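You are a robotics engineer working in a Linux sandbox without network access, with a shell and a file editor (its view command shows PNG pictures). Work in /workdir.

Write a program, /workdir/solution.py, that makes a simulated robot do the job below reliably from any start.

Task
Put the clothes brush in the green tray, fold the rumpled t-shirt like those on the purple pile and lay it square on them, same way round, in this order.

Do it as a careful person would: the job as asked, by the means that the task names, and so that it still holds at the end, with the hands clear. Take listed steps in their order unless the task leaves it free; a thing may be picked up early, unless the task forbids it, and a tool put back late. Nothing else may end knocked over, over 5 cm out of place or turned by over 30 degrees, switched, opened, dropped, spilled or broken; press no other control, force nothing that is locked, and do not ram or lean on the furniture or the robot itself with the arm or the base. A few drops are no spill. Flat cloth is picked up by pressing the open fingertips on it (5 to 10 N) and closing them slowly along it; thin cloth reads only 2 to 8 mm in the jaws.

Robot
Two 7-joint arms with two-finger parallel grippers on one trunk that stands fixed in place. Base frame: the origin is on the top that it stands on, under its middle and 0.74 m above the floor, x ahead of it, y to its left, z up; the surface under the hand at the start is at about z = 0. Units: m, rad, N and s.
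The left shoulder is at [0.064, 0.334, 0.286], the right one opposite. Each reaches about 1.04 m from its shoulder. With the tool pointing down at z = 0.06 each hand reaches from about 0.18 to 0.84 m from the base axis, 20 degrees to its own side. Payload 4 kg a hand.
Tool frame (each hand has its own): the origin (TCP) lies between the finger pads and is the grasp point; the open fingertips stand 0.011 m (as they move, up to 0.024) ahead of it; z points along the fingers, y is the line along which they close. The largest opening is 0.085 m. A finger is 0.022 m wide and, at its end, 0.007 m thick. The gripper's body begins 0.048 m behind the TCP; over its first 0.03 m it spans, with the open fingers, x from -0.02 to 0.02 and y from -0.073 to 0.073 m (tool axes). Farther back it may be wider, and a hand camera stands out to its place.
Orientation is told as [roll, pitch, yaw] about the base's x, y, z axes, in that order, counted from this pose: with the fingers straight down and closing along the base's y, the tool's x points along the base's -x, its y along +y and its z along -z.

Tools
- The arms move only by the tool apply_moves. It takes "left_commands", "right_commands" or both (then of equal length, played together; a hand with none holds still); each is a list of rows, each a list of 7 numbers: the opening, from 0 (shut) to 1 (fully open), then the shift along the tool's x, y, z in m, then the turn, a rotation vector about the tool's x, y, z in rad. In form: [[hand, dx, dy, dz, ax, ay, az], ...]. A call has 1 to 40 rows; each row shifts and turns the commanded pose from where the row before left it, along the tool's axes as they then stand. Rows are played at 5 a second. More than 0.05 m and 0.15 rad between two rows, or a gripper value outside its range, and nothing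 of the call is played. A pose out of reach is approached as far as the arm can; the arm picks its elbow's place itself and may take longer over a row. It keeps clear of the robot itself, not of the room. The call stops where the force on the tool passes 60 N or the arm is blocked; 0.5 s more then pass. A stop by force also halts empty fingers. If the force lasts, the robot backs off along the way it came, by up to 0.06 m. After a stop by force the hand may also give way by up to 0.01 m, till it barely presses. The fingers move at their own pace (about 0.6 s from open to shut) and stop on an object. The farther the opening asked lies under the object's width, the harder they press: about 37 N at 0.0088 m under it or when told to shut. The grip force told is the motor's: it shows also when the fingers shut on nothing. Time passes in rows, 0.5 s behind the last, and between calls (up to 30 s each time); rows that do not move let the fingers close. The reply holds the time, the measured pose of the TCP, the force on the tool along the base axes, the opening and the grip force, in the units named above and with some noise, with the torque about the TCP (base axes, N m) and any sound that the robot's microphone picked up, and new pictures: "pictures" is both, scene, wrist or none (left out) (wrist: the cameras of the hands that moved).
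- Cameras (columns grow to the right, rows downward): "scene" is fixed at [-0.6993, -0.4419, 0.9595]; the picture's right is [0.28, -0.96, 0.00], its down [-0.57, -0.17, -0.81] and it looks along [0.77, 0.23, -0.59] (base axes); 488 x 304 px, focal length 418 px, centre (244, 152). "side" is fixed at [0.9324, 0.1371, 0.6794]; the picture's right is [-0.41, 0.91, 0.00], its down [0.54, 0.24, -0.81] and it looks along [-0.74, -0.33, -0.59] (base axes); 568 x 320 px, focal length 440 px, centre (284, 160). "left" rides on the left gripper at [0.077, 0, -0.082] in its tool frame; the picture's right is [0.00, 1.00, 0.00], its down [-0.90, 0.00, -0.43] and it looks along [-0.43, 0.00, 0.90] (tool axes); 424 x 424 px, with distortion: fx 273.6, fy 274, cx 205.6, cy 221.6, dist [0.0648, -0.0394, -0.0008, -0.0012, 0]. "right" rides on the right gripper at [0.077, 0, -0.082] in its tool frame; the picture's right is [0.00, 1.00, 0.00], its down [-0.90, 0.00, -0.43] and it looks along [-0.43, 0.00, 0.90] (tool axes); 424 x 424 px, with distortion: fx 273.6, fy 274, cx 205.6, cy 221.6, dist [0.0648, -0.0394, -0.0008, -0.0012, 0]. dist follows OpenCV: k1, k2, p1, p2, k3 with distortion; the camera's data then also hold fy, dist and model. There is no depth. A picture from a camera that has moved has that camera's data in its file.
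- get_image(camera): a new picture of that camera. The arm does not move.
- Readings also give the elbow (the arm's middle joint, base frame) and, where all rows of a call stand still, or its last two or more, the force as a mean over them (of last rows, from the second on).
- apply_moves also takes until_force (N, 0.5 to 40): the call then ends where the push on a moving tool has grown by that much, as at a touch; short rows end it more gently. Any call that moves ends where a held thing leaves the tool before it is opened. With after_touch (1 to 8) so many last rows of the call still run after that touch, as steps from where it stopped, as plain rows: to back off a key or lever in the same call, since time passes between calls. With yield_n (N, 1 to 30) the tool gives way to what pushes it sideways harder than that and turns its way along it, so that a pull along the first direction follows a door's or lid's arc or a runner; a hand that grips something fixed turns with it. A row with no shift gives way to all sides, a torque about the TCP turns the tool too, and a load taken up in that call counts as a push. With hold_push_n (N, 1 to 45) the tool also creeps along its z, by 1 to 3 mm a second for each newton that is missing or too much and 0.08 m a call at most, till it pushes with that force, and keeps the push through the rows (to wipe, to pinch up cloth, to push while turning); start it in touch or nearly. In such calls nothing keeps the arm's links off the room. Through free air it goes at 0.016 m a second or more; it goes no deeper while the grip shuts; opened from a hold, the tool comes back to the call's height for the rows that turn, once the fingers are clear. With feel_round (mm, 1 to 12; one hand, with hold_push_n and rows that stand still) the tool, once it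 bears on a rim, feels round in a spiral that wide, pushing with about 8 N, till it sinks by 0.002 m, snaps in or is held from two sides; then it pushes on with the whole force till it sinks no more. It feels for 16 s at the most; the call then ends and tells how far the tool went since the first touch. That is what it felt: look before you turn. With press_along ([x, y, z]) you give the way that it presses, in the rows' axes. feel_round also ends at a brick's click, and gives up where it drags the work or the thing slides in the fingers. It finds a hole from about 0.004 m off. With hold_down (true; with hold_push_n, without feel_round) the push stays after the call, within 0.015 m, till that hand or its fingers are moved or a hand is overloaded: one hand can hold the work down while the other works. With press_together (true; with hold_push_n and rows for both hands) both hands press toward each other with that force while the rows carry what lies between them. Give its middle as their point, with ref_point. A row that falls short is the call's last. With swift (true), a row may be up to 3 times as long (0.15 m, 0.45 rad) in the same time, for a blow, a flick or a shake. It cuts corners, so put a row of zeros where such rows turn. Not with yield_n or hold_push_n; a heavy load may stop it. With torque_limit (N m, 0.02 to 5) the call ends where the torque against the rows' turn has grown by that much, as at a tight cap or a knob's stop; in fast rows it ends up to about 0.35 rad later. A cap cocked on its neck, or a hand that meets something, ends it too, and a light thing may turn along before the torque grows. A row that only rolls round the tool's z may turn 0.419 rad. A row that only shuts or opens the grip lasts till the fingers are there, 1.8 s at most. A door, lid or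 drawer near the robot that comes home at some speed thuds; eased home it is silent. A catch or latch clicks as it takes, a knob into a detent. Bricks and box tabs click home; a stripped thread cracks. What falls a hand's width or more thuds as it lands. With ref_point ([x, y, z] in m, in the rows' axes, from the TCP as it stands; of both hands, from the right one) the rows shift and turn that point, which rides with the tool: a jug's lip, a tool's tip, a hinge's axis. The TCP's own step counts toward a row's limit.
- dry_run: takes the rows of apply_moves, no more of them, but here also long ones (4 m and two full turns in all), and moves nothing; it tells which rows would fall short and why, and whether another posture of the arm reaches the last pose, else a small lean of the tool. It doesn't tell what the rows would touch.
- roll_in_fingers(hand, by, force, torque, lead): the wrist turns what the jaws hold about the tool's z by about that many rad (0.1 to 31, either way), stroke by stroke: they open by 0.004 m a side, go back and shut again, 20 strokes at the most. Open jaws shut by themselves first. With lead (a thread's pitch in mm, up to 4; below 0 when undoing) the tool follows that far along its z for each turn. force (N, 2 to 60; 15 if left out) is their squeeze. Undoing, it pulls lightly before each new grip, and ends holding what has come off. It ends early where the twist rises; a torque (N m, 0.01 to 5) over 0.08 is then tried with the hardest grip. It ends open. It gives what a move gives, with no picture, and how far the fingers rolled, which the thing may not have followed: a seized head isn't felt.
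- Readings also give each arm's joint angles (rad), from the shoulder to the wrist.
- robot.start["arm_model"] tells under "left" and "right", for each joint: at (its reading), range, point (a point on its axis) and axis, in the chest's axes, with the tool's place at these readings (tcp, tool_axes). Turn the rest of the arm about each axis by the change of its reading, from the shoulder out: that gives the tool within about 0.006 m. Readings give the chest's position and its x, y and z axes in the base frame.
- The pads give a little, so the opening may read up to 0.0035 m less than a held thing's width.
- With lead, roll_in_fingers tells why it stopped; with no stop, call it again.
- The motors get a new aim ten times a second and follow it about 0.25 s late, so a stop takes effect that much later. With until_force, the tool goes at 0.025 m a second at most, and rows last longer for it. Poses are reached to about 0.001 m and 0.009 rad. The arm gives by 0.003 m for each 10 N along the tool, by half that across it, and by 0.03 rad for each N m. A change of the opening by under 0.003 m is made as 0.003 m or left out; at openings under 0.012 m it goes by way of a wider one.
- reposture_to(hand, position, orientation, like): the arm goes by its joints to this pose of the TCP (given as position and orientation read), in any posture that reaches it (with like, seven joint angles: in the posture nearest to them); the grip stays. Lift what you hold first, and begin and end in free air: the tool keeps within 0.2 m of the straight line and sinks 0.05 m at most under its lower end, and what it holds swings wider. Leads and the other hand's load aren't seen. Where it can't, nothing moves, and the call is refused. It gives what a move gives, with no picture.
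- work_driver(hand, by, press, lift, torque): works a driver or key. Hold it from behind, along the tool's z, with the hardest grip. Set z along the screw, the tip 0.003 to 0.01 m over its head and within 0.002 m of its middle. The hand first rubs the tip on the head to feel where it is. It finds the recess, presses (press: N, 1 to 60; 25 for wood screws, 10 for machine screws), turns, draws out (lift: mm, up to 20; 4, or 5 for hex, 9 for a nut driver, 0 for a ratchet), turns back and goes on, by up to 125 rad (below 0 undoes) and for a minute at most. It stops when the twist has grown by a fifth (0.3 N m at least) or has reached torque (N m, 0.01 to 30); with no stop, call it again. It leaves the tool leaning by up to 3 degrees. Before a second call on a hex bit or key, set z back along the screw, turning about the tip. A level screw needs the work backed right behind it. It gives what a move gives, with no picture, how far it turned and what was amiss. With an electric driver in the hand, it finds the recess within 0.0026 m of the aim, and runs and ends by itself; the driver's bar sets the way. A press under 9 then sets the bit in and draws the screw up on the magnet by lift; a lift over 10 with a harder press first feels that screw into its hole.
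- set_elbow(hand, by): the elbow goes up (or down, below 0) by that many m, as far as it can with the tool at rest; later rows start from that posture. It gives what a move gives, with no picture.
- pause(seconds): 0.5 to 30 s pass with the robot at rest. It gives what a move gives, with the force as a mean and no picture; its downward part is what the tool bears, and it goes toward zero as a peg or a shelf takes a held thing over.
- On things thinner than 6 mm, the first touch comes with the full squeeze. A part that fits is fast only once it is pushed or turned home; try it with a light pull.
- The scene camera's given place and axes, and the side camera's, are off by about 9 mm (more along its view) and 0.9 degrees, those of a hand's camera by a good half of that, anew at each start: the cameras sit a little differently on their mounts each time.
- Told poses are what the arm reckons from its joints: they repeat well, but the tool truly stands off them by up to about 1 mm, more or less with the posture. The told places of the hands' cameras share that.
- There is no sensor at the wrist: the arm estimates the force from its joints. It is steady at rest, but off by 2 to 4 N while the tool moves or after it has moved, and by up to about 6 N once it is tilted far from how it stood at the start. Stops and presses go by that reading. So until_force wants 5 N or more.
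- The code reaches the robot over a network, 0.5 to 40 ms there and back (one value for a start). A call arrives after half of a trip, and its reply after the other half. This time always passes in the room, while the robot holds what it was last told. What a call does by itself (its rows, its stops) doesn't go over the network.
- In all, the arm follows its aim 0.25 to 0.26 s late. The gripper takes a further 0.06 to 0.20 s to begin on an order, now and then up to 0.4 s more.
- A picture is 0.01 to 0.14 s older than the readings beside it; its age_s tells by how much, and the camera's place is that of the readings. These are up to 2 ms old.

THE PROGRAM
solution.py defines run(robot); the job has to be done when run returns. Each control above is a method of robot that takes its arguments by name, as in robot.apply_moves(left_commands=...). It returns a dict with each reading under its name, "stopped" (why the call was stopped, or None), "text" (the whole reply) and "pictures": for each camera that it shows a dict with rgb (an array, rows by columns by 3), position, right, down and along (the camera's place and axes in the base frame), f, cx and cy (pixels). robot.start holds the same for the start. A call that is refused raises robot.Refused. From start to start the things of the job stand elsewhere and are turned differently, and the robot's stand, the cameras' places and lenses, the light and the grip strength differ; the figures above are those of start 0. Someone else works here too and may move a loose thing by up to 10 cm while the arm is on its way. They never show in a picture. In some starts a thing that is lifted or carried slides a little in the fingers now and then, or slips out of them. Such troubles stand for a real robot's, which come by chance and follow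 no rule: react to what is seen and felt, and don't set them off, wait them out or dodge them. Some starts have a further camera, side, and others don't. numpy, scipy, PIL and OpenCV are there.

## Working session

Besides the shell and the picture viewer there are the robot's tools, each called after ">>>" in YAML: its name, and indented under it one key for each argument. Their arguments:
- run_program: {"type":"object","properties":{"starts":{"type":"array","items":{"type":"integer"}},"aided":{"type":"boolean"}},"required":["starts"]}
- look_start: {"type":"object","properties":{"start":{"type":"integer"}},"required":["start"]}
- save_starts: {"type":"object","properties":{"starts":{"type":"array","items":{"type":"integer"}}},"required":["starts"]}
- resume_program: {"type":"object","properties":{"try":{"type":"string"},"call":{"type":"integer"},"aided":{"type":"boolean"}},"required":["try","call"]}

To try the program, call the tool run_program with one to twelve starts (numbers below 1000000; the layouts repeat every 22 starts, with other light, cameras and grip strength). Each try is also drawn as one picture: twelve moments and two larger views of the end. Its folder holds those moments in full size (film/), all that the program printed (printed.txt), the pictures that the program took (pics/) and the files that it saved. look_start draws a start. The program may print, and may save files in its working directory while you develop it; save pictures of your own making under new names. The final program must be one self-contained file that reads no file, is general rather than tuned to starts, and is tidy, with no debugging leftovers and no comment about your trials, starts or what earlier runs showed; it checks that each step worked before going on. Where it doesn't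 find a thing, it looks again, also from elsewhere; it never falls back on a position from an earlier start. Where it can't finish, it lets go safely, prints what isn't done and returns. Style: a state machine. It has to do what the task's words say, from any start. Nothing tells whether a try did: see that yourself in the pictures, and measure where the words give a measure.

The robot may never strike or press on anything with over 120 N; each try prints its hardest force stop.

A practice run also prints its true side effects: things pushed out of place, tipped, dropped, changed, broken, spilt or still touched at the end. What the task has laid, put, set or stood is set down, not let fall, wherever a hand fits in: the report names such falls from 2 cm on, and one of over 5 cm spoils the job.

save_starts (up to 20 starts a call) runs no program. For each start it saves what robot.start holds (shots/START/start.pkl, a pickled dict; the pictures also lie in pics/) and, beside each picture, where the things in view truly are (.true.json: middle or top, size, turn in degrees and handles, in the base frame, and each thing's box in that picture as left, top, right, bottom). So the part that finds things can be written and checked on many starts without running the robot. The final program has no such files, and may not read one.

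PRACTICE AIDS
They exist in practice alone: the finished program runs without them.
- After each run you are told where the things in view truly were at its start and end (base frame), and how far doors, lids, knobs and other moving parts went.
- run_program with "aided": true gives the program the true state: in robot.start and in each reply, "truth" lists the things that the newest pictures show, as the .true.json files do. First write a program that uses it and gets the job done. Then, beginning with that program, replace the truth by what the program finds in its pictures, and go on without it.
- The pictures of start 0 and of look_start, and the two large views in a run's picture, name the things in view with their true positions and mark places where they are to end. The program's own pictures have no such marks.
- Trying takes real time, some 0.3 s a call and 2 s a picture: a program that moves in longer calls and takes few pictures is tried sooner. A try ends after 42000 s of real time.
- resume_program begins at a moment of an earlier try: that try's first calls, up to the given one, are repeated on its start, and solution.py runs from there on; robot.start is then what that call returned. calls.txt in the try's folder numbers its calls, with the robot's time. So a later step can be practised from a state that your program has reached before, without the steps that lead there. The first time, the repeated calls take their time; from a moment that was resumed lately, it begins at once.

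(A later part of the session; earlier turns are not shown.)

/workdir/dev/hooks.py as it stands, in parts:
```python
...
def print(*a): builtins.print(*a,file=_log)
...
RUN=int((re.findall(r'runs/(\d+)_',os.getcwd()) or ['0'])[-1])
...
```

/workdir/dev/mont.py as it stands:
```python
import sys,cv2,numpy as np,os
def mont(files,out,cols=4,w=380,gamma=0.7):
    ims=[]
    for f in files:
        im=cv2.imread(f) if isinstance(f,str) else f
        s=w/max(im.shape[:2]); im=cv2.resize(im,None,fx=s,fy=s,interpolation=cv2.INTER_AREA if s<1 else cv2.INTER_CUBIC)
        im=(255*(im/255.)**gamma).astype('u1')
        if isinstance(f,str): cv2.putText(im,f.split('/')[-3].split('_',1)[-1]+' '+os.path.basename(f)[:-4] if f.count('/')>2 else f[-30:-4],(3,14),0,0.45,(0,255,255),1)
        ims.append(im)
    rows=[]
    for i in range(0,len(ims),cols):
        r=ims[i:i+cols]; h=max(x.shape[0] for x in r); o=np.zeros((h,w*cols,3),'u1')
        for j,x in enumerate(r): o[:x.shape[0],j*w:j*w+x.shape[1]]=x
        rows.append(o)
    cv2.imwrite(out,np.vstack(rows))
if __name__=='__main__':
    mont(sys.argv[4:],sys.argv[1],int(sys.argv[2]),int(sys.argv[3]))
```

```bash
cd /workdir; cat dev/hooks.py; cat dev/seq.py; cat dev/pick.py; cat dev/build.sh; cat dev/v14.py; cat dev/x2.py
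```

```text
# ============================================================ development hooks (not in the final program)
import builtins,re,os,pickle,time
_log=open('log.txt','a',buffering=1)
def print(*a): builtins.print(*a,file=_log)
START=int((re.findall(r'start(\d+)',os.getcwd()) or ['0'])[-1])
def _v(a,n): return '['+' '.join('%.*f'%(n,x) for x in a)+']'
def _c(z): return '(%.3f,%.3f)'%(np.real(z),np.imag(z))
_send=Arms.send
def send(self,commands,options):
    t0=self.reply['t']; w=time.time(); m=_send(self,commands,options); r=self.reply
    print('   t%.1f +%.1f r%.0f n%d'%(r['t'],r['t']-t0,time.time()-w,len(next(iter(commands.values())))),*[k[:5] for k,v in options.items() if v],*['%s %s F%s w%.1f dq%s'%(h[0],_v(r[h+'_position'],3),_v(r[h+'_ft_force'],0),1e3*r[h+'_grip_width'],_v((self.joints(h)-posture(h,*self.measured(h))[0])[[0,2,4]],1)) for h in HANDS if h+'_commands' in commands],'miss %.0f'%(1e3*m) if m>0.008 else '',(r['stopped'] or '').split(';')[0][:110])
    extra=[l for l in r['text'].split('\n') if l and not l.startswith(('t:','left_','right_','chest','stopped')) and 'joints allow' not in l]
    if extra: print('      !',' | '.join(extra)[:400])
    return m
Arms.send=send
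class Spy:
    def __init__(s,r): s.r=r
    def __getattr__(s,k): return getattr(s.r,k)
    def reposture_to(s,**k):
        w=time.time()
        try: r=s.r.reposture_to(**k)
        except s.r.Refused as e: print('      ! reposture refused',k['hand'],_v(k['position'],2),str(e)[:200]); raise
        print('   t%.1f r%.0f repost'%(r['t'],time.time()-w),k['hand'][0],_v(r[k['hand']+'_position'],3),'dq %.2f'%np.abs(np.array(r[k['hand']+'_joint angles'])-k['like']).max(),r['stopped'] or ''); return r
_init=Job.__init__
def __init__(self,robot): _init(self,Spy(robot))
Job.__init__=__init__
RUN=int((re.findall(r'runs/(\d+)_',os.getcwd()) or ['0'])[-1])
_look=Eyes.look; LAST=[]
def look(self,points,height=0.66,unlike=()):
    v=_look(self,points,height,unlike); LAST.append(v); del LAST[:-3]; return v
Eyes.look=look
_sq=squint_between
def squint_between(a,b): s=_sq(a,b); print('squint',_c(s*1e3)); return s
NIMG=[0]
def picture(job,name,z=0.004,lines=(),dots=(),centre=None,view=None):
    v=view or LAST[-1]; im=v.from_above(z,v.picture['rgb'])[:,:,::-1]; K=2
    c=job.cloth.middle if centre is None else centre; i,j=cell(c); i=int(np.clip(i,90,309)); j=int(np.clip(j,90,459))
    fine=GRID[i-90,j-90]+CELL/K*(np.arange(180*K)[:,None]+1j*np.arange(180*K))
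    im=cv2.remap(v.picture['rgb'],*v.pixels(xyz(fine,z)),cv2.INTER_CUBIC)[:,:,::-1].copy()
    def px(p): q=(np.atleast_1d(p)-fine[0,0])/CELL*K; return np.int32(np.round(np.stack([q.imag,q.real],-1)))
    for l,col in lines: cv2.polylines(im,[px(l)],False,col,1)
    for d,col in dots: cv2.circle(im,px(d)[0].tolist(),3,col,1)
    im=np.ascontiguousarray(im[::-1,::-1]); cv2.putText(im,'%d %s'%(START,name),(3,352),0,0.45,(255,255,255),1)
    NIMG[0]+=1; cv2.imwrite('d_%02d.png'%NIMG[0],im); print('picture',NIMG[0],name)
_pinch=Job.pinch
def pinch(self,plan,thick=False):
    lines=[]; dots=[]
    if plan.paths:
        for h,(P,A) in plan.paths.items():
            col=(0,255,0) if h=='left' else (0,128,255); p=flat(P[1]+TIP/2*A[1][:,2]); lines+=[(p+np.array([-0.02,0.02])*flat(A[1][:,1]),col)]; dots+=[(flat(P[-2]),col)]
            print('  plan',h,_c(p),'->',_c(flat(P[-2])),'lean %.2f max %.2f end %.2f cost %.2f'%(np.arccos(-A[1][2,2]),np.arccos(-A[1:-1,2,2]).max(),np.arccos(-A[-2][2,2]),plan.cost))
    if STATE[0] in('spread','fold_side'): lines.append((self.lie.place(spaced(OUTLINE,150)),(0,200,200)))
    if STATE[0] in('fold_across','stack'): lines.append((self.folded.corners()[[0,1,2,3,0]],(0,200,200)))
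    tag=STATE[0]+('_'+''.join(n[:2] for n,_ in self.hangs[-1]) if STATE[0]=='spread' else '')
    picture(self,tag+' %.1f'%plan.cost,lines=lines,dots=dots,view=SHIRTVIEW[0])
    _pinch(self,plan,thick)
Job.pinch=pinch
_sqd=Cloth.squared
def squared(self,along):
    b,r=_sqd(self,along); print('  squared %.3f x %.3f ragged %.0f turn %.1f'%(b.length,b.width,1e3*r,np.degrees(np.angle(b.along/along)))); return b,r
Cloth.squared=squared
_reh=rehearse
def rehearse(site,cloth,lie):
    c=_reh(site,cloth,lie); print('  rehearse',_c(lie.spread(MIDDLE)),'%.0f %.1f'%(np.degrees(np.angle(1j*lie.turn)),c)); return c
rehearse.__name__='rehearse'
def film(self,name,at_=None):
    for cam in [c for c in('scene','side') if c in self.arms.robot.start['pictures']][-1:]:
        try: p=self.arms.robot.get_image(camera=cam)['pictures'][cam]
        except KeyError: return
        o=np.array([p['right'],p['down'],p['along']])@(at_-p['position']); u,v=o[:2]/o[2]*p['f']+[p['cx'],p['cy']]; k=0.45*p['f']/o[2]/360
        im=cv2.warpAffine(p['rgb'][:,:,::-1],np.array([[k,0,u-180*k],[0,k,v-180*k]]),(360,360),flags=cv2.INTER_CUBIC|cv2.WARP_INVERSE_MAP)
        cv2.putText(im,'%d %s'%(START,name),(3,352),0,0.5,(255,255,255),1); cv2.imwrite('f_%02d_%s.png'%(NIMG[0],name),im)
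def pile_picture(job,name,z=0.07):
    v=LAST[-1]; pile=job.site.pile; N=360; size=0.34; t=np.linspace(-size/2,size/2,N); fine=pile.centre+pile.along*(-t[:,None]-1j*t[None,:])
    im=cv2.remap(v.picture['rgb'],*v.pixels(xyz(fine,z)),cv2.INTER_CUBIC)[:,:,::-1].copy(); q=(pile.corners()-pile.centre)/pile.along
    cv2.polylines(im,[np.int32(np.round(np.stack([-q.imag/size+.5,-q.real/size+.5],-1)*(N-1)))],True,(0,255,255),1)
    cv2.putText(im,'%d %s'%(START,name),(3,352),0,0.5,(255,255,255),1); cv2.imwrite('p_%02d_%s.png'%(NIMG[0],name),im)
    pickle.dump((v.picture,v.axes,v.labels,pile.__dict__),open('p_%02d_%s.pkl'%(NIMG[0],name),'wb'))
_sb=Job.see_brush
def see_brush(self):
    b,t=_sb(self); o=(b.corners()-self.site.tray.centre)/self.site.tray.along; print('  brush',_c(b.centre),'%.3f x %.3f top %.3f in tray %.3f %.3f'%(b.length,b.width,t,np.abs(o.real).max(),np.abs(o.imag).max())); return b,t
Job.see_brush=see_brush
_sp=Job.see_pile
def see_pile(self): r=_sp(self); pile_picture(self,'before',0.058); return r
Job.see_pile=see_pile
_cs=Job.check_stack
def check_stack(self):
    try: return _cs(self)
    finally:
        pile_picture(self,'after'); film(self,'after',xyz(self.site.pile.centre,0.05))
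Job.check_stack=check_stack
_so=Job.start_over
def start_over(self,reason): picture(self,'bad',view=SHIRTVIEW[0]); return _so(self,reason)
Job.start_over=start_over
SHIRTVIEW=[None]; _see=Job.see_shirt
def see_shirt(self):
    n=[0]; first=[]; old=self.eyes.look
    def l(*a,**k): v=old(*a,**k); first.append(v); return v
    self.eyes.look=l
    try: c=_see(self)
    finally: del self.eyes.look
    SHIRTVIEW[0]=first[0]; b=Box.around(c.mask); print('shirt area %.4f box %.3f x %.3f print %.4f views %d'%(area(c.mask),b.length,b.width,area(c.emblem),len(first)),_c(c.middle))
    pickle.dump((np.packbits(c.mask),np.packbits(c.emblem),self.site.pile.__dict__,self.site.tray.__dict__),open('m_%02d.pkl'%(NIMG[0]+1),'wb')); return c
Job.see_shirt=see_shirt
_fit=fit_lie
def fit_lie(mask,creased,near=None):
    l,c=_fit(mask,creased,near); print('  fit',creased,'%.1f'%(1e3*c),*(['crease at hem/shoulder %.0f %.0f'%tuple(1e3*l.depth(l.spread(y)) for y in(0,0.4j))] if near else [])); return l,c
STATE=['']
def _wrap(name):
    f=getattr(Job,name)
    def g(self):
        STATE[0]=name; print('==',name,'t',self.arms.reply['t']); return f(self)
    g.__name__=name; setattr(Job,name,g)
_arr=Site.arrange
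def arrange(self,pile,tray): print('  pile',_c(pile.centre),'%.0f'%np.degrees(np.angle(pile.along)),'tray',_c(tray.centre)); _arr(self,pile,tray)
Site.arrange=arrange
def finish_hooks():
    for n in [n for n in 'survey take_brush place_brush check_brush inspect draw_out open_strip spread fold_side check_side check_strip fold_across check_packet stack check_stack take_off'.split() if hasattr(Job,n)]: _wrap(n)
import sys,glob,re
ab={'draw_out':'D','open_strip':'O','spread':'S','fold_side':'F','fold_across':'H','stack':'T','end':'E','adjust':'A'}
for d in sorted(glob.glob(f'/workdir/runs/{sys.argv[1]}_start*')):
    out=[]; sb=[]
    for l in open(d+'/log.txt'):
        w=l.split()
        if l.startswith('picture'): out.append(ab.get(w[2],w[2].replace('spread_',''))+(w[3] if len(w)>3 else ''))
        elif l.startswith('  fit'): out.append('(%s)'%w[2].split('.')[0])
        elif l.startswith('  squared'): out.append('{%.0fx%.0f r%s}'%(1e3*float(w[1]),1e3*float(w[3]),w[5]))
        elif re.match(r'[a-zA-Z_ ]+: ',l) and not l.startswith((' ','Not')):
            if l[:70].strip() not in sb: sb.append(l[:70].strip())
            out.append('!%d'%sb.index(l[:70].strip()))
    s=' '.join(out); s=re.sub(r'\(\d+\) \((\d+)\) ',r'[\1]',s); s=re.sub(r'\((\d+)\) ',r'(\1)',s)
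    print(d.split('start')[1],s[:420],sb)
# pick.py RUN regex [cols w]: montage of debug pictures whose name matches
import sys,glob,re
sys.path.insert(0,'/workdir/dev')
from mont import mont
import cv2
f=[]
for d in sorted(glob.glob('/workdir/runs/%s*'%sys.argv[1])):
    for l in open(d+'/log.txt'):
        w=l.split()
        if l.startswith('picture') and re.search(sys.argv[2],w[2]):
            im=cv2.imread(d+'/d_%02d.png'%int(w[1])); cv2.putText(im,w[1],(3,16),0,0.6,(0,255,255),1); f.append(im)
a,b=(map(int,sys.argv[5:7]) if len(sys.argv)>6 else (0,99)); print(len(f))
mont(f[a:b],'/workdir/tmp/a.png',int(sys.argv[3]),int(sys.argv[4]),0.7)
#!/bin/bash
# usage: build.sh [variant file]  -> dev build with hooks; build.sh final -> clean build
cd /workdir
if [ "$1" = final ]; then cat dev/src/*.py > solution.py; else cat dev/src/*.py dev/hooks.py $1 > solution.py; echo "finish_hooks()" >> solution.py; fi
python3 -m py_compile solution.py && wc -l solution.py
Job.MAX_PINCHES=17
# two-hand half fold and transfer experiments
P=dict(loss=0.006,hopen=0.03,hinset=0.011,hcap=0.07,hendh=0.018,chest=0.215,hx=0.016,sweep=0.03,step=0.025,
       half=1,way=1,sopen=0.046,sinset=0.018,sz=0.002,rock=0.08,sx=0.07,drag=0.025,sendh=0.02,ssweep=0.025,cstep=0.03,slack=0.008,stack=1)
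FR=[None]; NR=[0]
def rpic(job,name,marks=(),z=0.004,frame=None,view=None):
    v=view or SHIRTVIEW[0]; centre,up=frame or FR[0]; N=400; size=0.56 if frame is None else 0.34
    t=np.linspace(-size/2,size/2,N); fine=centre+up*(-t[:,None]-1j*t[None,:])
    im=cv2.remap(v.picture['rgb'],*v.pixels(xyz(fine,z)),cv2.INTER_CUBIC)[:,:,::-1].copy(); im=(255*(im/255.)**0.6).astype('u1')
    def px(p): q=(p-centre)/up; return int(round((-q.imag/size+.5)*(N-1))),int(round((-q.real/size+.5)*(N-1)))
    for a in np.arange(-6,7)*0.05:
        for b in np.arange(-6,7)*0.05: cv2.circle(im,px(centre+up*complex(a,b)),1,(0,255,255) if b else (255,255,0),-1)
    for m in marks: cv2.circle(im,px(m),3,(0,255,0),1)
    cv2.putText(im,'%d %s'%(RUN,name),(3,392),0,0.5,(255,255,255),1); NR[0]+=1; cv2.imwrite('r_%02d.png'%NR[0],im)
def film(self,name):
    for cam in('scene','side'):
        p=self.arms.robot.get_image(camera=cam)['pictures'][cam]
        o=np.array([p['right'],p['down'],p['along']])@((self.arms.pose['left'][0]+self.arms.pose['right'][0])/2-[0,0,0.08]-p['position']); u,v=o[:2]/o[2]*p['f']+[p['cx'],p['cy']]; k=0.45*p['f']/o[2]/400
        im=cv2.warpAffine(p['rgb'][:,:,::-1],np.array([[k,0,u-200*k],[0,k,v-200*k]]),(400,400),flags=cv2.INTER_CUBIC|cv2.WARP_INVERSE_MAP); im=(255*(im/255.)**0.6).astype('u1')
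        cv2.putText(im,'%d %s'%(RUN,name),(3,392),0,0.5,(255,255,255),1); NR[0]+=1; cv2.imwrite('f_%s_%02d.png'%(cam,NR[0]),im)
def xpinch(self,plan,opening,out=None,rock=0):
    if plan.cost>=UNFIT: raise SystemError('unfit')
    print('  cost %.2f'%plan.cost,{h:(_v(p[0][1],3),_v(p[0][-2],3),_v(np.arccos(-p[1][:,2,2]),1)) for h,p in plan.paths.items()},'splay',_v(dot(unit(flat(plan.paths['left'][0]-plan.paths['right'][0])),flat(plan.paths['right'][1][:,:,2]-plan.paths['left'][1][:,:,2])),1))
    self.arms.travel({h:(p[0][0],p[1][0]) for h,p in plan.paths.items()},opening); low={}
    for h,(p,a) in plan.paths.items():
        R=Rotation.from_rotvec(xyz(1j*out*rock,0)).as_matrix() if rock else np.eye(3)
        low[h]=p[1]+TIP*(a[1]-R@a[1])[:,2]+[0,0,rock*opening/2],R@a[1]
    self.arms.trace({h:([p+[0,0,0.03]],[a]) for h,(p,a) in low.items()},0.035)
    self.arms.follow({h:(p+np.outer([.016,.007,0],[0,0,1]),[a]*3) for h,(p,a) in low.items()})
    self.arms.follow({h:(p+np.outer(np.arange(1,6)/5,[0,0,0.002-rock*opening/2]),[a]*5) for h,(p,a) in low.items()},dict.fromkeys(low,np.linspace(opening,0,6)[1:]))
    self.check_grip(low)
def xrelease(self,plan,sweep):
    hs=list(plan.paths); self.arms.set_fingers(hs,0.024)
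    if abs(sweep): self.arms.follow(self.arms.straight(dict.fromkeys(hs,xyz(sweep,0.004)),rows=2))
    self.arms.trace({h:([self.arms.pose[h][0]+[0,0,0.04],p[-1]],[a[-2],a[-1]]) for h,(p,a) in plan.paths.items()},0.045)
def arch(start,finish,rise,endh):
    angle=np.linspace(0,np.pi,11); share=(1-np.cos(angle))/2
    return np.column_stack([xyz(start+share*(finish-start),ON_CLOTH+share*(endh-ON_CLOTH)+rise*np.sin(angle)),np.angle(finish-start)+0*angle])
def xfold(self,points,crease,out,opening,cap,endh,name):
    tracks=[]
    for p in points:
        way=2*dot(out,p-crease)-opening/2-P['loss']; tracks.append(arch(p,p-out*way,min(0.35*way,cap),endh))
    plan=cheapest(make_plan(self.site,dict(zip(hs,tracks)),6.0) for hs in(HANDS,HANDS[::-1]))
    rpic(self,name,[flat(t[k]) for t in tracks for k in(0,-1)])
    xpinch(self,plan,opening); self.carry(plan.part(slice(2,-1)),P['step']); xrelease(self,plan,-out*P['sweep']); self.see_shirt()
def edge_point(cloth,near,out,half=0.011):
    pts=cloth.points[(np.abs(cloth.points-near)<0.06)&(np.abs(cross(out,cloth.points-near))<half)]
    return near+out*(dot(out,pts-near).max()+0.002)
def end_points(c,box,out,inset,side_inset):
    low=c.points[dot(out,c.points-box.centre)>box.length/2-0.06]; lat=cross(out,low-box.centre)
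    return [edge_point(c,box.centre+out*(box.length/2-0.03+1j*x),out)-inset*out for x in(lat.min()+side_inset,lat.max()-side_inset)]
def xhalf(self):
    strip=self.measure(1j*self.lie.turn); print('strip %.3f x %.3f'%(strip.length,strip.width)); up=strip.along; out=-up*P['way']
    xfold(self,end_points(self.cloth,strip,out,P['hinset'],P['hx']),strip.centre+up*(strip.length/2-P['chest']),out,P['hopen'],P['hcap'],P['hendh'],'half')
def xstack(self):
    pk=self.measure(1j*self.lie.turn); print('packet %.3f x %.3f'%(pk.length,pk.width)); out=pk.along*P['way']; pile=self.site.pile
    pts=end_points(self.cloth,pk,out,P['sinset'],P['hx']); mid=np.mean(pts); L=pk.length/2+dot(out,mid-pk.centre); plans=[]
    end=pile.centre+pile.along*(L-pk.length/2)-pile.along*P.get('short',0.0); low=PILE_HEIGHT+P['sendh']; top=PILE_HEIGHT+L+0.03
    for laps in(-1,0,1):
        turn=np.angle(-pile.along/out)+2*np.pi*laps
        if abs(turn)>4.5: continue
        keys=[(mid,P['sz'],0),(mid-out*L*0.3,L*0.6,0),(mid-out*L*0.7,top,0),(end-pile.along*(L+P['drag']),top,turn),(end-pile.along*(L+P['drag']),PILE_HEIGHT+L,turn),(end-pile.along*P['drag'],low+0.008,turn),(end,low,turn)]
        x,y,z,a=through([(c.real,c.imag,*r) for c,*r in keys],[2,2,6,1,4,1]).T
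        tracks=[np.column_stack([xyz(x+1j*y+(p-mid)*np.exp(1j*a),z),np.angle(out)+a]) for p in pts]
        plans+=[make_plan(self.site,dict(zip(hs,tracks)),4.0) for hs in(HANDS,HANDS[::-1])]
    plan=cheapest(plans); rpic(self,'stack',pts); xpinch(self,plan,P['sopen'],out,P['rock'])
    for a,b in((2,4),(4,6),(6,13),(13,15),(15,18)):
        self.carry(plan.part(slice(a,b)),P['cstep']); film(self,str(b))
    xrelease(self,plan,pile.along*P['ssweep']); v=self.eyes.look(pile.corners(0.03),0.5); rpic(self,'end',pile.corners(),0.075,(pile.centre,pile.along),v)
def quick(robot):
    job=Job(robot); job.to_do=job.to_do[1:]; job.site.__dict__.update(SITE); job.site.arrange(Box(0.684+0.386j,np.exp(1j*np.radians(128)),0.229,0.189),Box(0.212-0.170j,np.exp(1j*np.radians(141)),0.212,0.132))
    job.eyes.white=WHITE; job.eyes.squint=SQ; job.expected=0.41+0.18j+0.15*np.exp(1j*np.arange(7))
    job.lie=Lie(0.3242-0.0047j,0.9232-0.3844j); FR[0]=(job.lie.spread(0.2j),1j*job.lie.turn); return job
def experiment(robot):
    job=quick(robot); job.see_shirt()
    try:
        if P['half']: xhalf(job)
        if P['stack']: xstack(job)
        else: rpic(job,'last')
    except Setback as e: print('setback',e); film(job,'fail')
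SITE,WHITE,SQ=pickle.load(open('/workdir/tmp/state81.pkl','rb'))
run=experiment
def carry_plan(self,pts,out,keys,steps,fussy=4.0):
    mid=np.mean(pts); plans=[]
    for laps in(-1,0,1):
        ks=[(c,z,t*(keys[-1][2]+2*np.pi*laps)/keys[-1][2]) for c,z,t in keys]
        if abs(ks[-1][2])>4.5: continue
        x,y,z,a=through([(c.real,c.imag,*r) for c,*r in ks],steps).T
        k=np.r_[1,np.full(len(x)-3,1-P['slack']/abs(pts[0]-pts[1])),1-P['slack']/2/abs(pts[0]-pts[1]),1]
        tracks=[np.column_stack([xyz(x+1j*y+k*(p-mid)*np.exp(1j*a),z),np.angle(out)+a]) for p in pts]
        plans+=[make_plan(self.site,dict(zip(hs,tracks)),fussy) for hs in(HANDS,HANDS[::-1])]
    return cheapest(plans)
def finish(self,plan,steps,films,sweep):
    cuts=np.cumsum(steps)+2; a=2
    for k in films:
        self.carry(plan.part(slice(a,cuts[k])),P['cstep']); a=cuts[k]; film(self,str(k))
    xrelease(self,plan,sweep); pile=self.site.pile; v=self.eyes.look(pile.corners(0.03),0.5); rpic(self,'end',pile.corners(),0.075,(pile.centre,pile.along),v)
def xslay(self):
    st=self.measure(1j*self.lie.turn); out=st.along; pile=self.site.pile; al=pile.along
    pts=end_points(self.cloth,st,out,P['hinset'],P['hx']); mid=np.mean(pts); L=st.length/2+dot(out,mid-st.centre)-0.012
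    end=pile.centre+al*(0.114-(st.length/2-dot(out,mid-st.centre))); low=PILE_HEIGHT+P['sendh']; top=PILE_HEIGHT+L+0.015; turn=np.angle(-al/out)
    hem=pile.centre+al*P.get('hemat',0.085); fold=pile.centre-al*0.114; h1=L-abs(hem-fold)
    keys=[(mid,ON_CLOTH,0),(mid-out*L*0.4,L*0.6,0),(mid-out*L*0.7,top,0),(hem+al*0.02,top,turn),(hem,top-0.025,turn),(fold,PILE_HEIGHT+h1,turn),(end-al*0.02,low+0.012,turn),(end,low,turn)]; steps=[3,2,6,1,3,4,1]
    plan=carry_plan(self,pts,out,keys,steps); rpic(self,'slay',pts); xpinch(self,plan,P['hopen']); finish(self,plan,steps,[0,1,2,4,6],al*P['ssweep'])
def xfoldend(self):
    pk=self.measure(1j*self.lie.turn); out=-pk.along*P['way']; pile=self.site.pile; al=pile.along
    pts=end_points(self.cloth,pk,out,P['sinset'],P['hx']); mid=np.mean(pts); L=pk.length/2+dot(out,mid-pk.centre)
    end=pile.centre-al*(L-pk.length/2-P.get('short',0.0)); low=PILE_HEIGHT+P['sendh']; top=PILE_HEIGHT+L+0.03; turn=np.angle(al/out)
    keys=[(mid,P['sz'],0),(mid-out*L*0.3,L*0.6,0),(mid-out*L*0.7,top,0),(end+al*(L+0.035),top,turn),(end+al*(L+0.035),PILE_HEIGHT+L-P['drag']+0.005,turn),(end+al*(L-0.02),PILE_HEIGHT+L-P['drag'],turn),(end+al*P['drag'],low+0.006,turn),(end,low,turn)]; steps=[2,2,6,1,1,3,2]
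    plan=carry_plan(self,pts,out,keys,steps); rpic(self,'foldend',pts); xpinch(self,plan,P['sopen'],out,P['rock']); finish(self,plan,steps,[0,2,3,4,5,6],-al*P['ssweep'])
```

```bash
cd /workdir && ls runs/021_start89 runs/021_start98 | tr '\n' ' ' ; python3 dev/mont.py tmp/b.png 3 360 runs/021_start89/p_*before.png runs/021_start89/p_*after.png runs/021_start89/f_*after.png runs/021_start98/p_*before.png runs/021_start98/p_*after.png runs/021_start98/f_*after.png; python3 dev/seq.py 021
```

```text
runs/021_start89: calls.txt d_01.png d_02.png d_03.png d_04.png d_05.png d_06.png d_07.png f_07_after.png film film.png log.txt m_01.pkl m_02.pkl m_03.pkl m_04.pkl m_05.pkl m_06.pkl m_07.pkl p_06_before.pkl p_06_before.png p_07_after.pkl p_07_after.png pics printed.txt solution.py  runs/021_start98: calls.txt d_01.png d_02.png d_03.png d_04.png d_05.png d_06.png d_07.png d_08.png d_09.png d_10.png d_11.png d_12.png d_13.png d_14.png f_14_after.png film film.png log.txt m_01.pkl m_02.pkl m_03.pkl m_04.pkl m_05.pkl m_06.pkl m_07.pkl m_08.pkl m_09.pkl m_10.pkl m_11.pkl m_12.pkl m_13.pkl m_14.pkl p_13_before.pkl p_13_before.png p_14_after.pkl p_14_after.png pics printed.txt solution.py 103 [30]D0.9 [24]O0.8 [13]hesl9.9 [6]hehe7.4 [17]D0.7 [21]D0.7 [21]O0.9 [4]slhe9.5 [7]slsl11.0 [7]slhe9.9 [7]hehe8.9 (10)F0.2 (5)bad !0 [5]slhe10.9 [6]hehe8.1 (14)F0.2 (6)bad !0 [7]slhe10.1 (11)F0.3 (7)F1.7 ['Spreading the shirt again: the first side fold is off']
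107 [31]D0.9 [29]D0.9 [23]D0.7 [18]D0.8 [27]D0.6 [29]O1.5 [6]slhe17.9 [7]slhe13.1 [7]shsh14.2 [6]hesl14.1 !0 [29]D0.5 [19]O1.4 [8]D0.5 [30]D0.6 [32]O1.4 [20]D0.5 [22]O1.4 [10]D0.6 ['spread: stopped in row 14 (left hand): the arm was blocked (hand on so']
108 [31]D0.5 [32]O1.1 [5]hesl8.0 [5]hesl8.9 [6]slsl8.3 [7]hesl9.6 [6]hesl6.9 [12]hesl7.5 [8]hesl8.3 (11)F0.2 (4)F0.4 {427x156 r10} bad !0 [18]D0.5 [25]O1.2 [13]shsh7.8 [16]D0.5 [19]O1.2 [9]D0.4 [21]D0.5 ['Spreading the shirt again: the side folds are off']
88 !0 [31]D0.5 [30]O1.1 [10]hesl8.8 [9]hesl8.1 [9]hesl6.6 [19]D0.4 [26]O1.0 [12]D0.4 [18]O1.1 [4]shsh6.7 [6]hesl6.5 (5)F0.2 (4)F0.2 {418x148 r6} bad !1 [19]D0.5 [25]O1.2 [9]slhe7.3 [17]D0.4 [26]D0.5 ['place_brush: stopped (right hand): the held thing left the tool; the c', 'Spreading the shirt again: the side folds are off']
89 [35]D0.5 [27]O1.7 [4]slhe14.8 (13)F0.1 (5)F0.7 {426x167 r13} H6.5 {223x174 r6} T7.6 []
90 [32]D0.7 [22]O2.1 [8]slhe15.5 [10]slhe15.3 (9)slhe13.2 (9)F0.7 (7)bad !0 [8]slhe20.1 [7]slsl15.0 [10]hehe15.1 (10)F0.8 (3)bad !0 [4]slhe18.3 [8]hehe12.6 (8)F1.0 (4)F6.4 {419x142 r15} bad !1 [21]D0.9 [29]O2.1 [12]slhe14.9 [6]slsl14.3 ['Spreading the shirt again: the first side fold is off', 'Spreading the shirt again: the side folds are off']
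92 [31]D0.7 [23]O1.2 [21]D0.7 [23]O1.2 [5]hesl7.9 [12]hesl9.4 [11]hesl10.1 [11]hesl10.4 [11]hesl10.4 (12)F0.4 (8)bad !0 [8]D0.8 [23]O1.2 [17]D0.7 [26]O1.3 [5]slsl9.2 [6]hehe8.5 (14)F0.2 (6)bad !0 [6]slhe10.0 ['Spreading the shirt again: the first side fold is off']
93 [31]D0.8 [23]O2.8 [10]hehe9.6 (13)F0.5 (12)bad !0 [13]hesl14.6 [8]shsh15.4 [10]hehe14.0 (9)hesl11.3 [7]hehe9.7 [14]hesl13.1 [6]shsh13.5 [7]hehe10.0 (6)F0.5 (3)F2.2 {423x143 r6} bad !1 [21]D0.6 [28]D1.0 [25]D0.7 [24]O2.9 ['Spreading the shirt again: the first side fold is off', 'Spreading the shirt again: the side folds are off']
94 [31]D0.7 [25]D0.7 [23]O2.9 [22]D0.6 [15]D0.7 [22]O2.6 !0 [3]slhe25.4 [16]D1.6 [29]O3.0 [7]slhe30.5 [14]slhe25.6 [15]hesl27.9 (4)slhe25.7 [9]slsl23.0 !1 [9]slsl24.3 [8]hehe23.7 (8)F2.6 (3)F6.6 ['open_strip: stopped in row 1 (right hand): the held thing left the too', 'spread: stopped in row 2 (right hand): the held thing left the tool; t']
96 [33]D0.7 [30]D0.7 [25]D0.8 [21]O4.3 [13]D0.7 [24]O3.4 [3]shsh13.3 [9]hesl8.9 [6]hesl10.3 [4]hehe9.5 (10)F0.6 (5)F1.4 {424x159 r8} bad !0 [16]D0.7 [18]D0.8 [27]D0.8 [27]D0.8 [24]D1.0 [20]O3.0 ['Spreading the shirt again: the side folds are off']
98 [31]D0.4 [32]O1.3 [9]slsl9.2 [10]hesl10.4 (11)F0.4 (5)F2.2 {419x160 r6} bad !0 [17]D0.5 [31]O1.4 [9]shsh11.0 (10)F0.2 (5)F0.3 {430x171 r17} H3.3 {211x175 r3} T2.8 ['Spreading the shirt again: the side folds are off']
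99 [31]D0.7 [22]O1.7 [6]slsl17.2 [6]hehe16.4 (9)slhe15.8 [11]hehe13.2 [14]shsh16.9 [10]hehe13.5 [7]hehe14.9 [8]hesl24.0 [5]hehe14.5 [14]shsh17.0 (12)hehe13.0 [8]hehe15.0 (12)F6.2 (7)bad !0 [6]D0.7 [20]O1.8 [6]hesl17.1 ['Spreading the shirt again: the first side fold is off']
```

View /workdir/tmp/b.png

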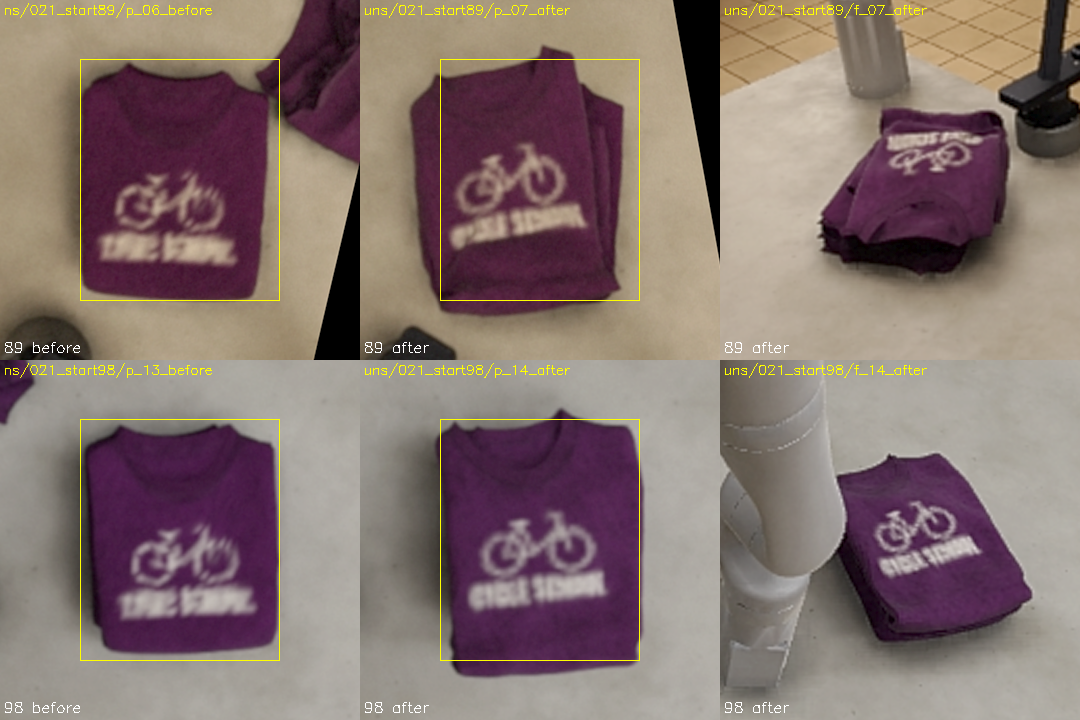

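```bash
cd /workdir && python3 dev/mont.py tmp/a.png 5 310 runs/021_start108/d_0[3-9].png runs/021_start108/d_10.png runs/021_start92/d_0[5-9].png runs/021_start92/d_10.png runs/021_start88/d_0[3-6].png; cat dev/mont.py
```

```text
import sys,cv2,numpy as np,os
def mont(files,out,cols=4,w=380,gamma=0.7):
    ims=[]
    for f in files:
        im=cv2.imread(f) if isinstance(f,str) else f
        s=w/max(im.shape[:2]); im=cv2.resize(im,None,fx=s,fy=s,interpolation=cv2.INTER_AREA if s<1 else cv2.INTER_CUBIC)
        im=(255*(im/255.)**gamma).astype('u1')
        if isinstance(f,str): cv2.putText(im,f.split('/')[-3].split('_',1)[-1]+' '+os.path.basename(f)[:-4] if f.count('/')>2 else f[-30:-4],(3,14),0,0.45,(0,255,255),1)
        ims.append(im)
    rows=[]
    for i in range(0,len(ims),cols):
        r=ims[i:i+cols]; h=max(x.shape[0] for x in r); o=np.zeros((h,w*cols,3),'u1')
        for j,x in enumerate(r): o[:x.shape[0],j*w:j*w+x.shape[1]]=x
        rows.append(o)
    cv2.imwrite(out,np.vstack(rows))
if __name__=='__main__':
    mont(sys.argv[4:],sys.argv[1],int(sys.argv[2]),int(sys.argv[3]))
```

View /workdir/tmp/a.png

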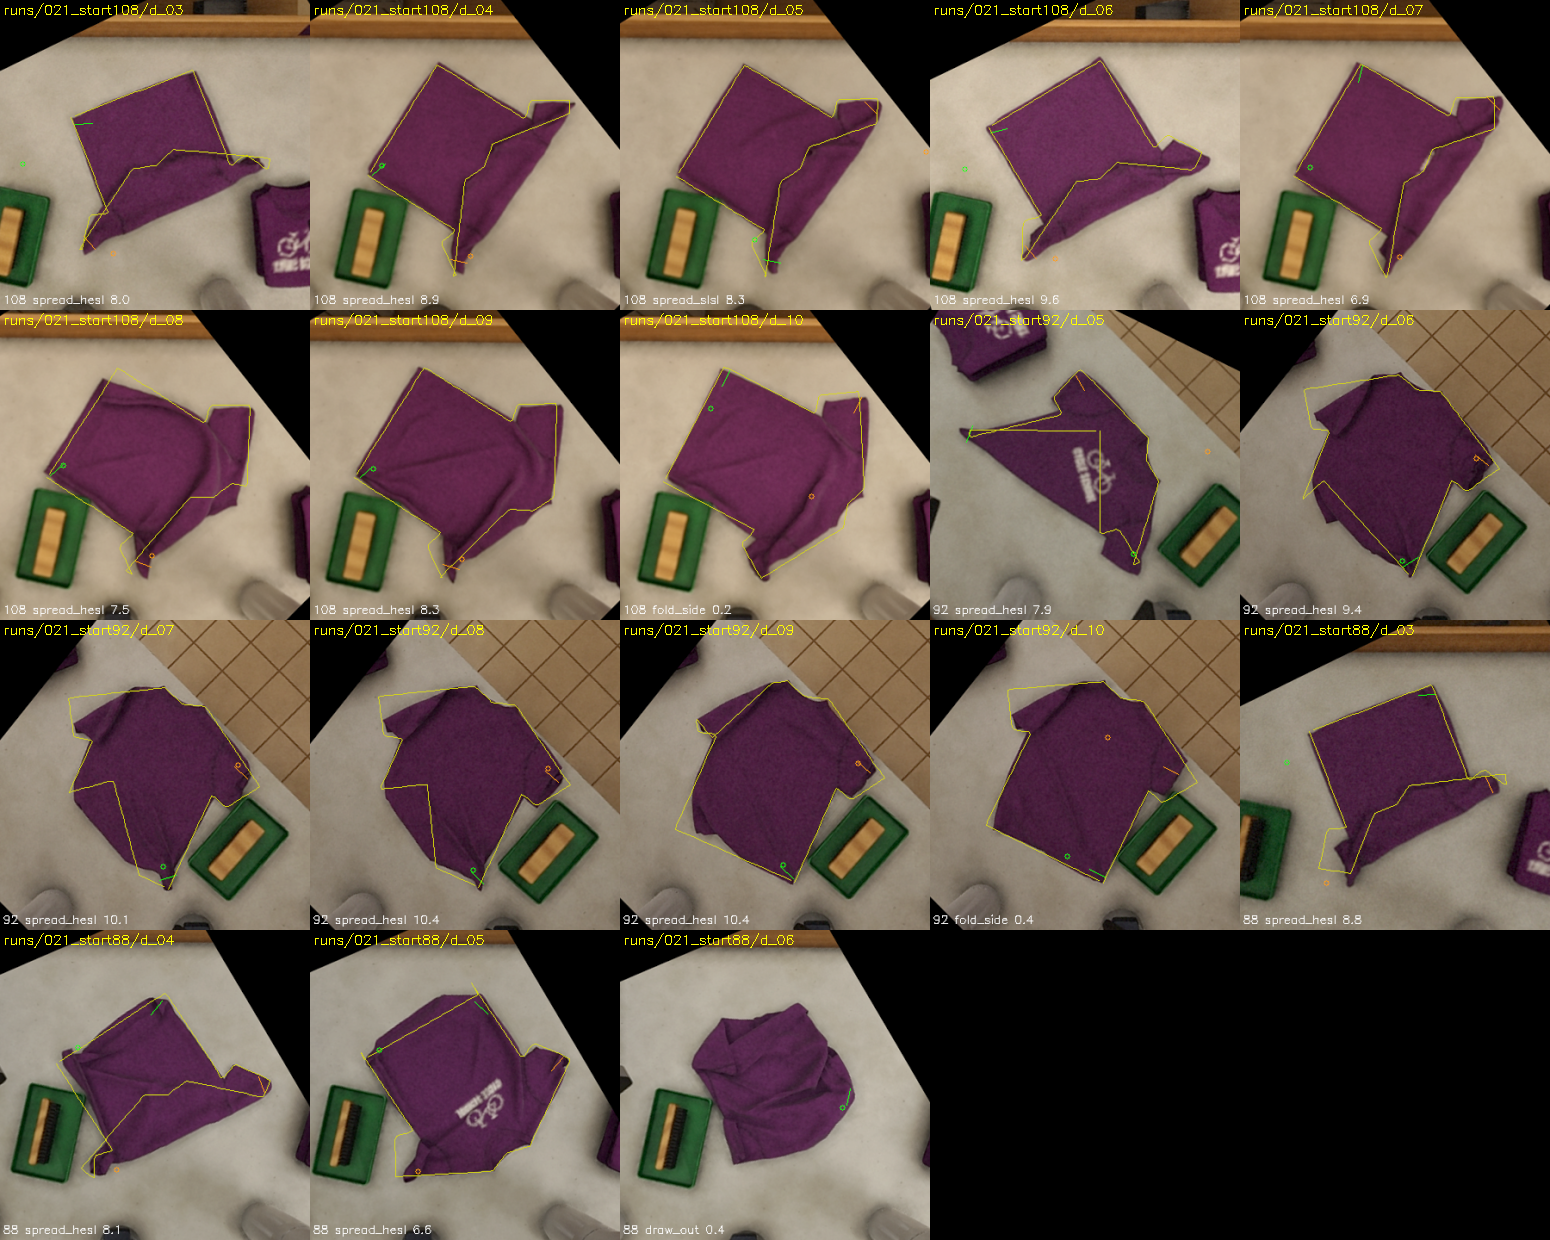

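```bash
cd /workdir && cat > dev/after.py <<'EOF'
# after.py RUN regex cols w [from to]: montage of the pictures that follow a matching one
import sys,glob,re,os
sys.path.insert(0,'/workdir/dev')
from mont import mont
import cv2
f=[]
for d in sorted(glob.glob('/workdir/runs/%s*'%sys.argv[1])):
    for l in open(d+'/log.txt'):
        w=l.split()
        if l.startswith('picture') and re.search(sys.argv[2],w[2]) and os.path.exists(d+'/d_%02d.png'%(int(w[1])+1)):
            im=cv2.imread(d+'/d_%02d.png'%(int(w[1])+1)); cv2.putText(im,str(int(w[1])+1),(3,16),0,0.6,(0,255,255),1); f.append(im)
a,b=(map(int,sys.argv[5:7]) if len(sys.argv)>6 else (0,99)); print(len(f))
mont(f[a:b],'/workdir/tmp/a.png',int(sys.argv[3]),int(sys.argv[4]),0.7)
EOF
python3 dev/after.py 021 hehe 5 300; which gcc cc clang tcc
```

```text
19which: no gcc in (/usr/local/sbin:/usr/local/bin:/usr/sbin:/usr/bin:/sbin:/bin)
which: no cc in (/usr/local/sbin:/usr/local/bin:/usr/sbin:/usr/bin:/sbin:/bin)
which: no clang in (/usr/local/sbin:/usr/local/bin:/usr/sbin:/usr/bin:/sbin:/bin)
which: no tcc in (/usr/local/sbin:/usr/local/bin:/usr/sbin:/usr/bin:/sbin:/bin)
```

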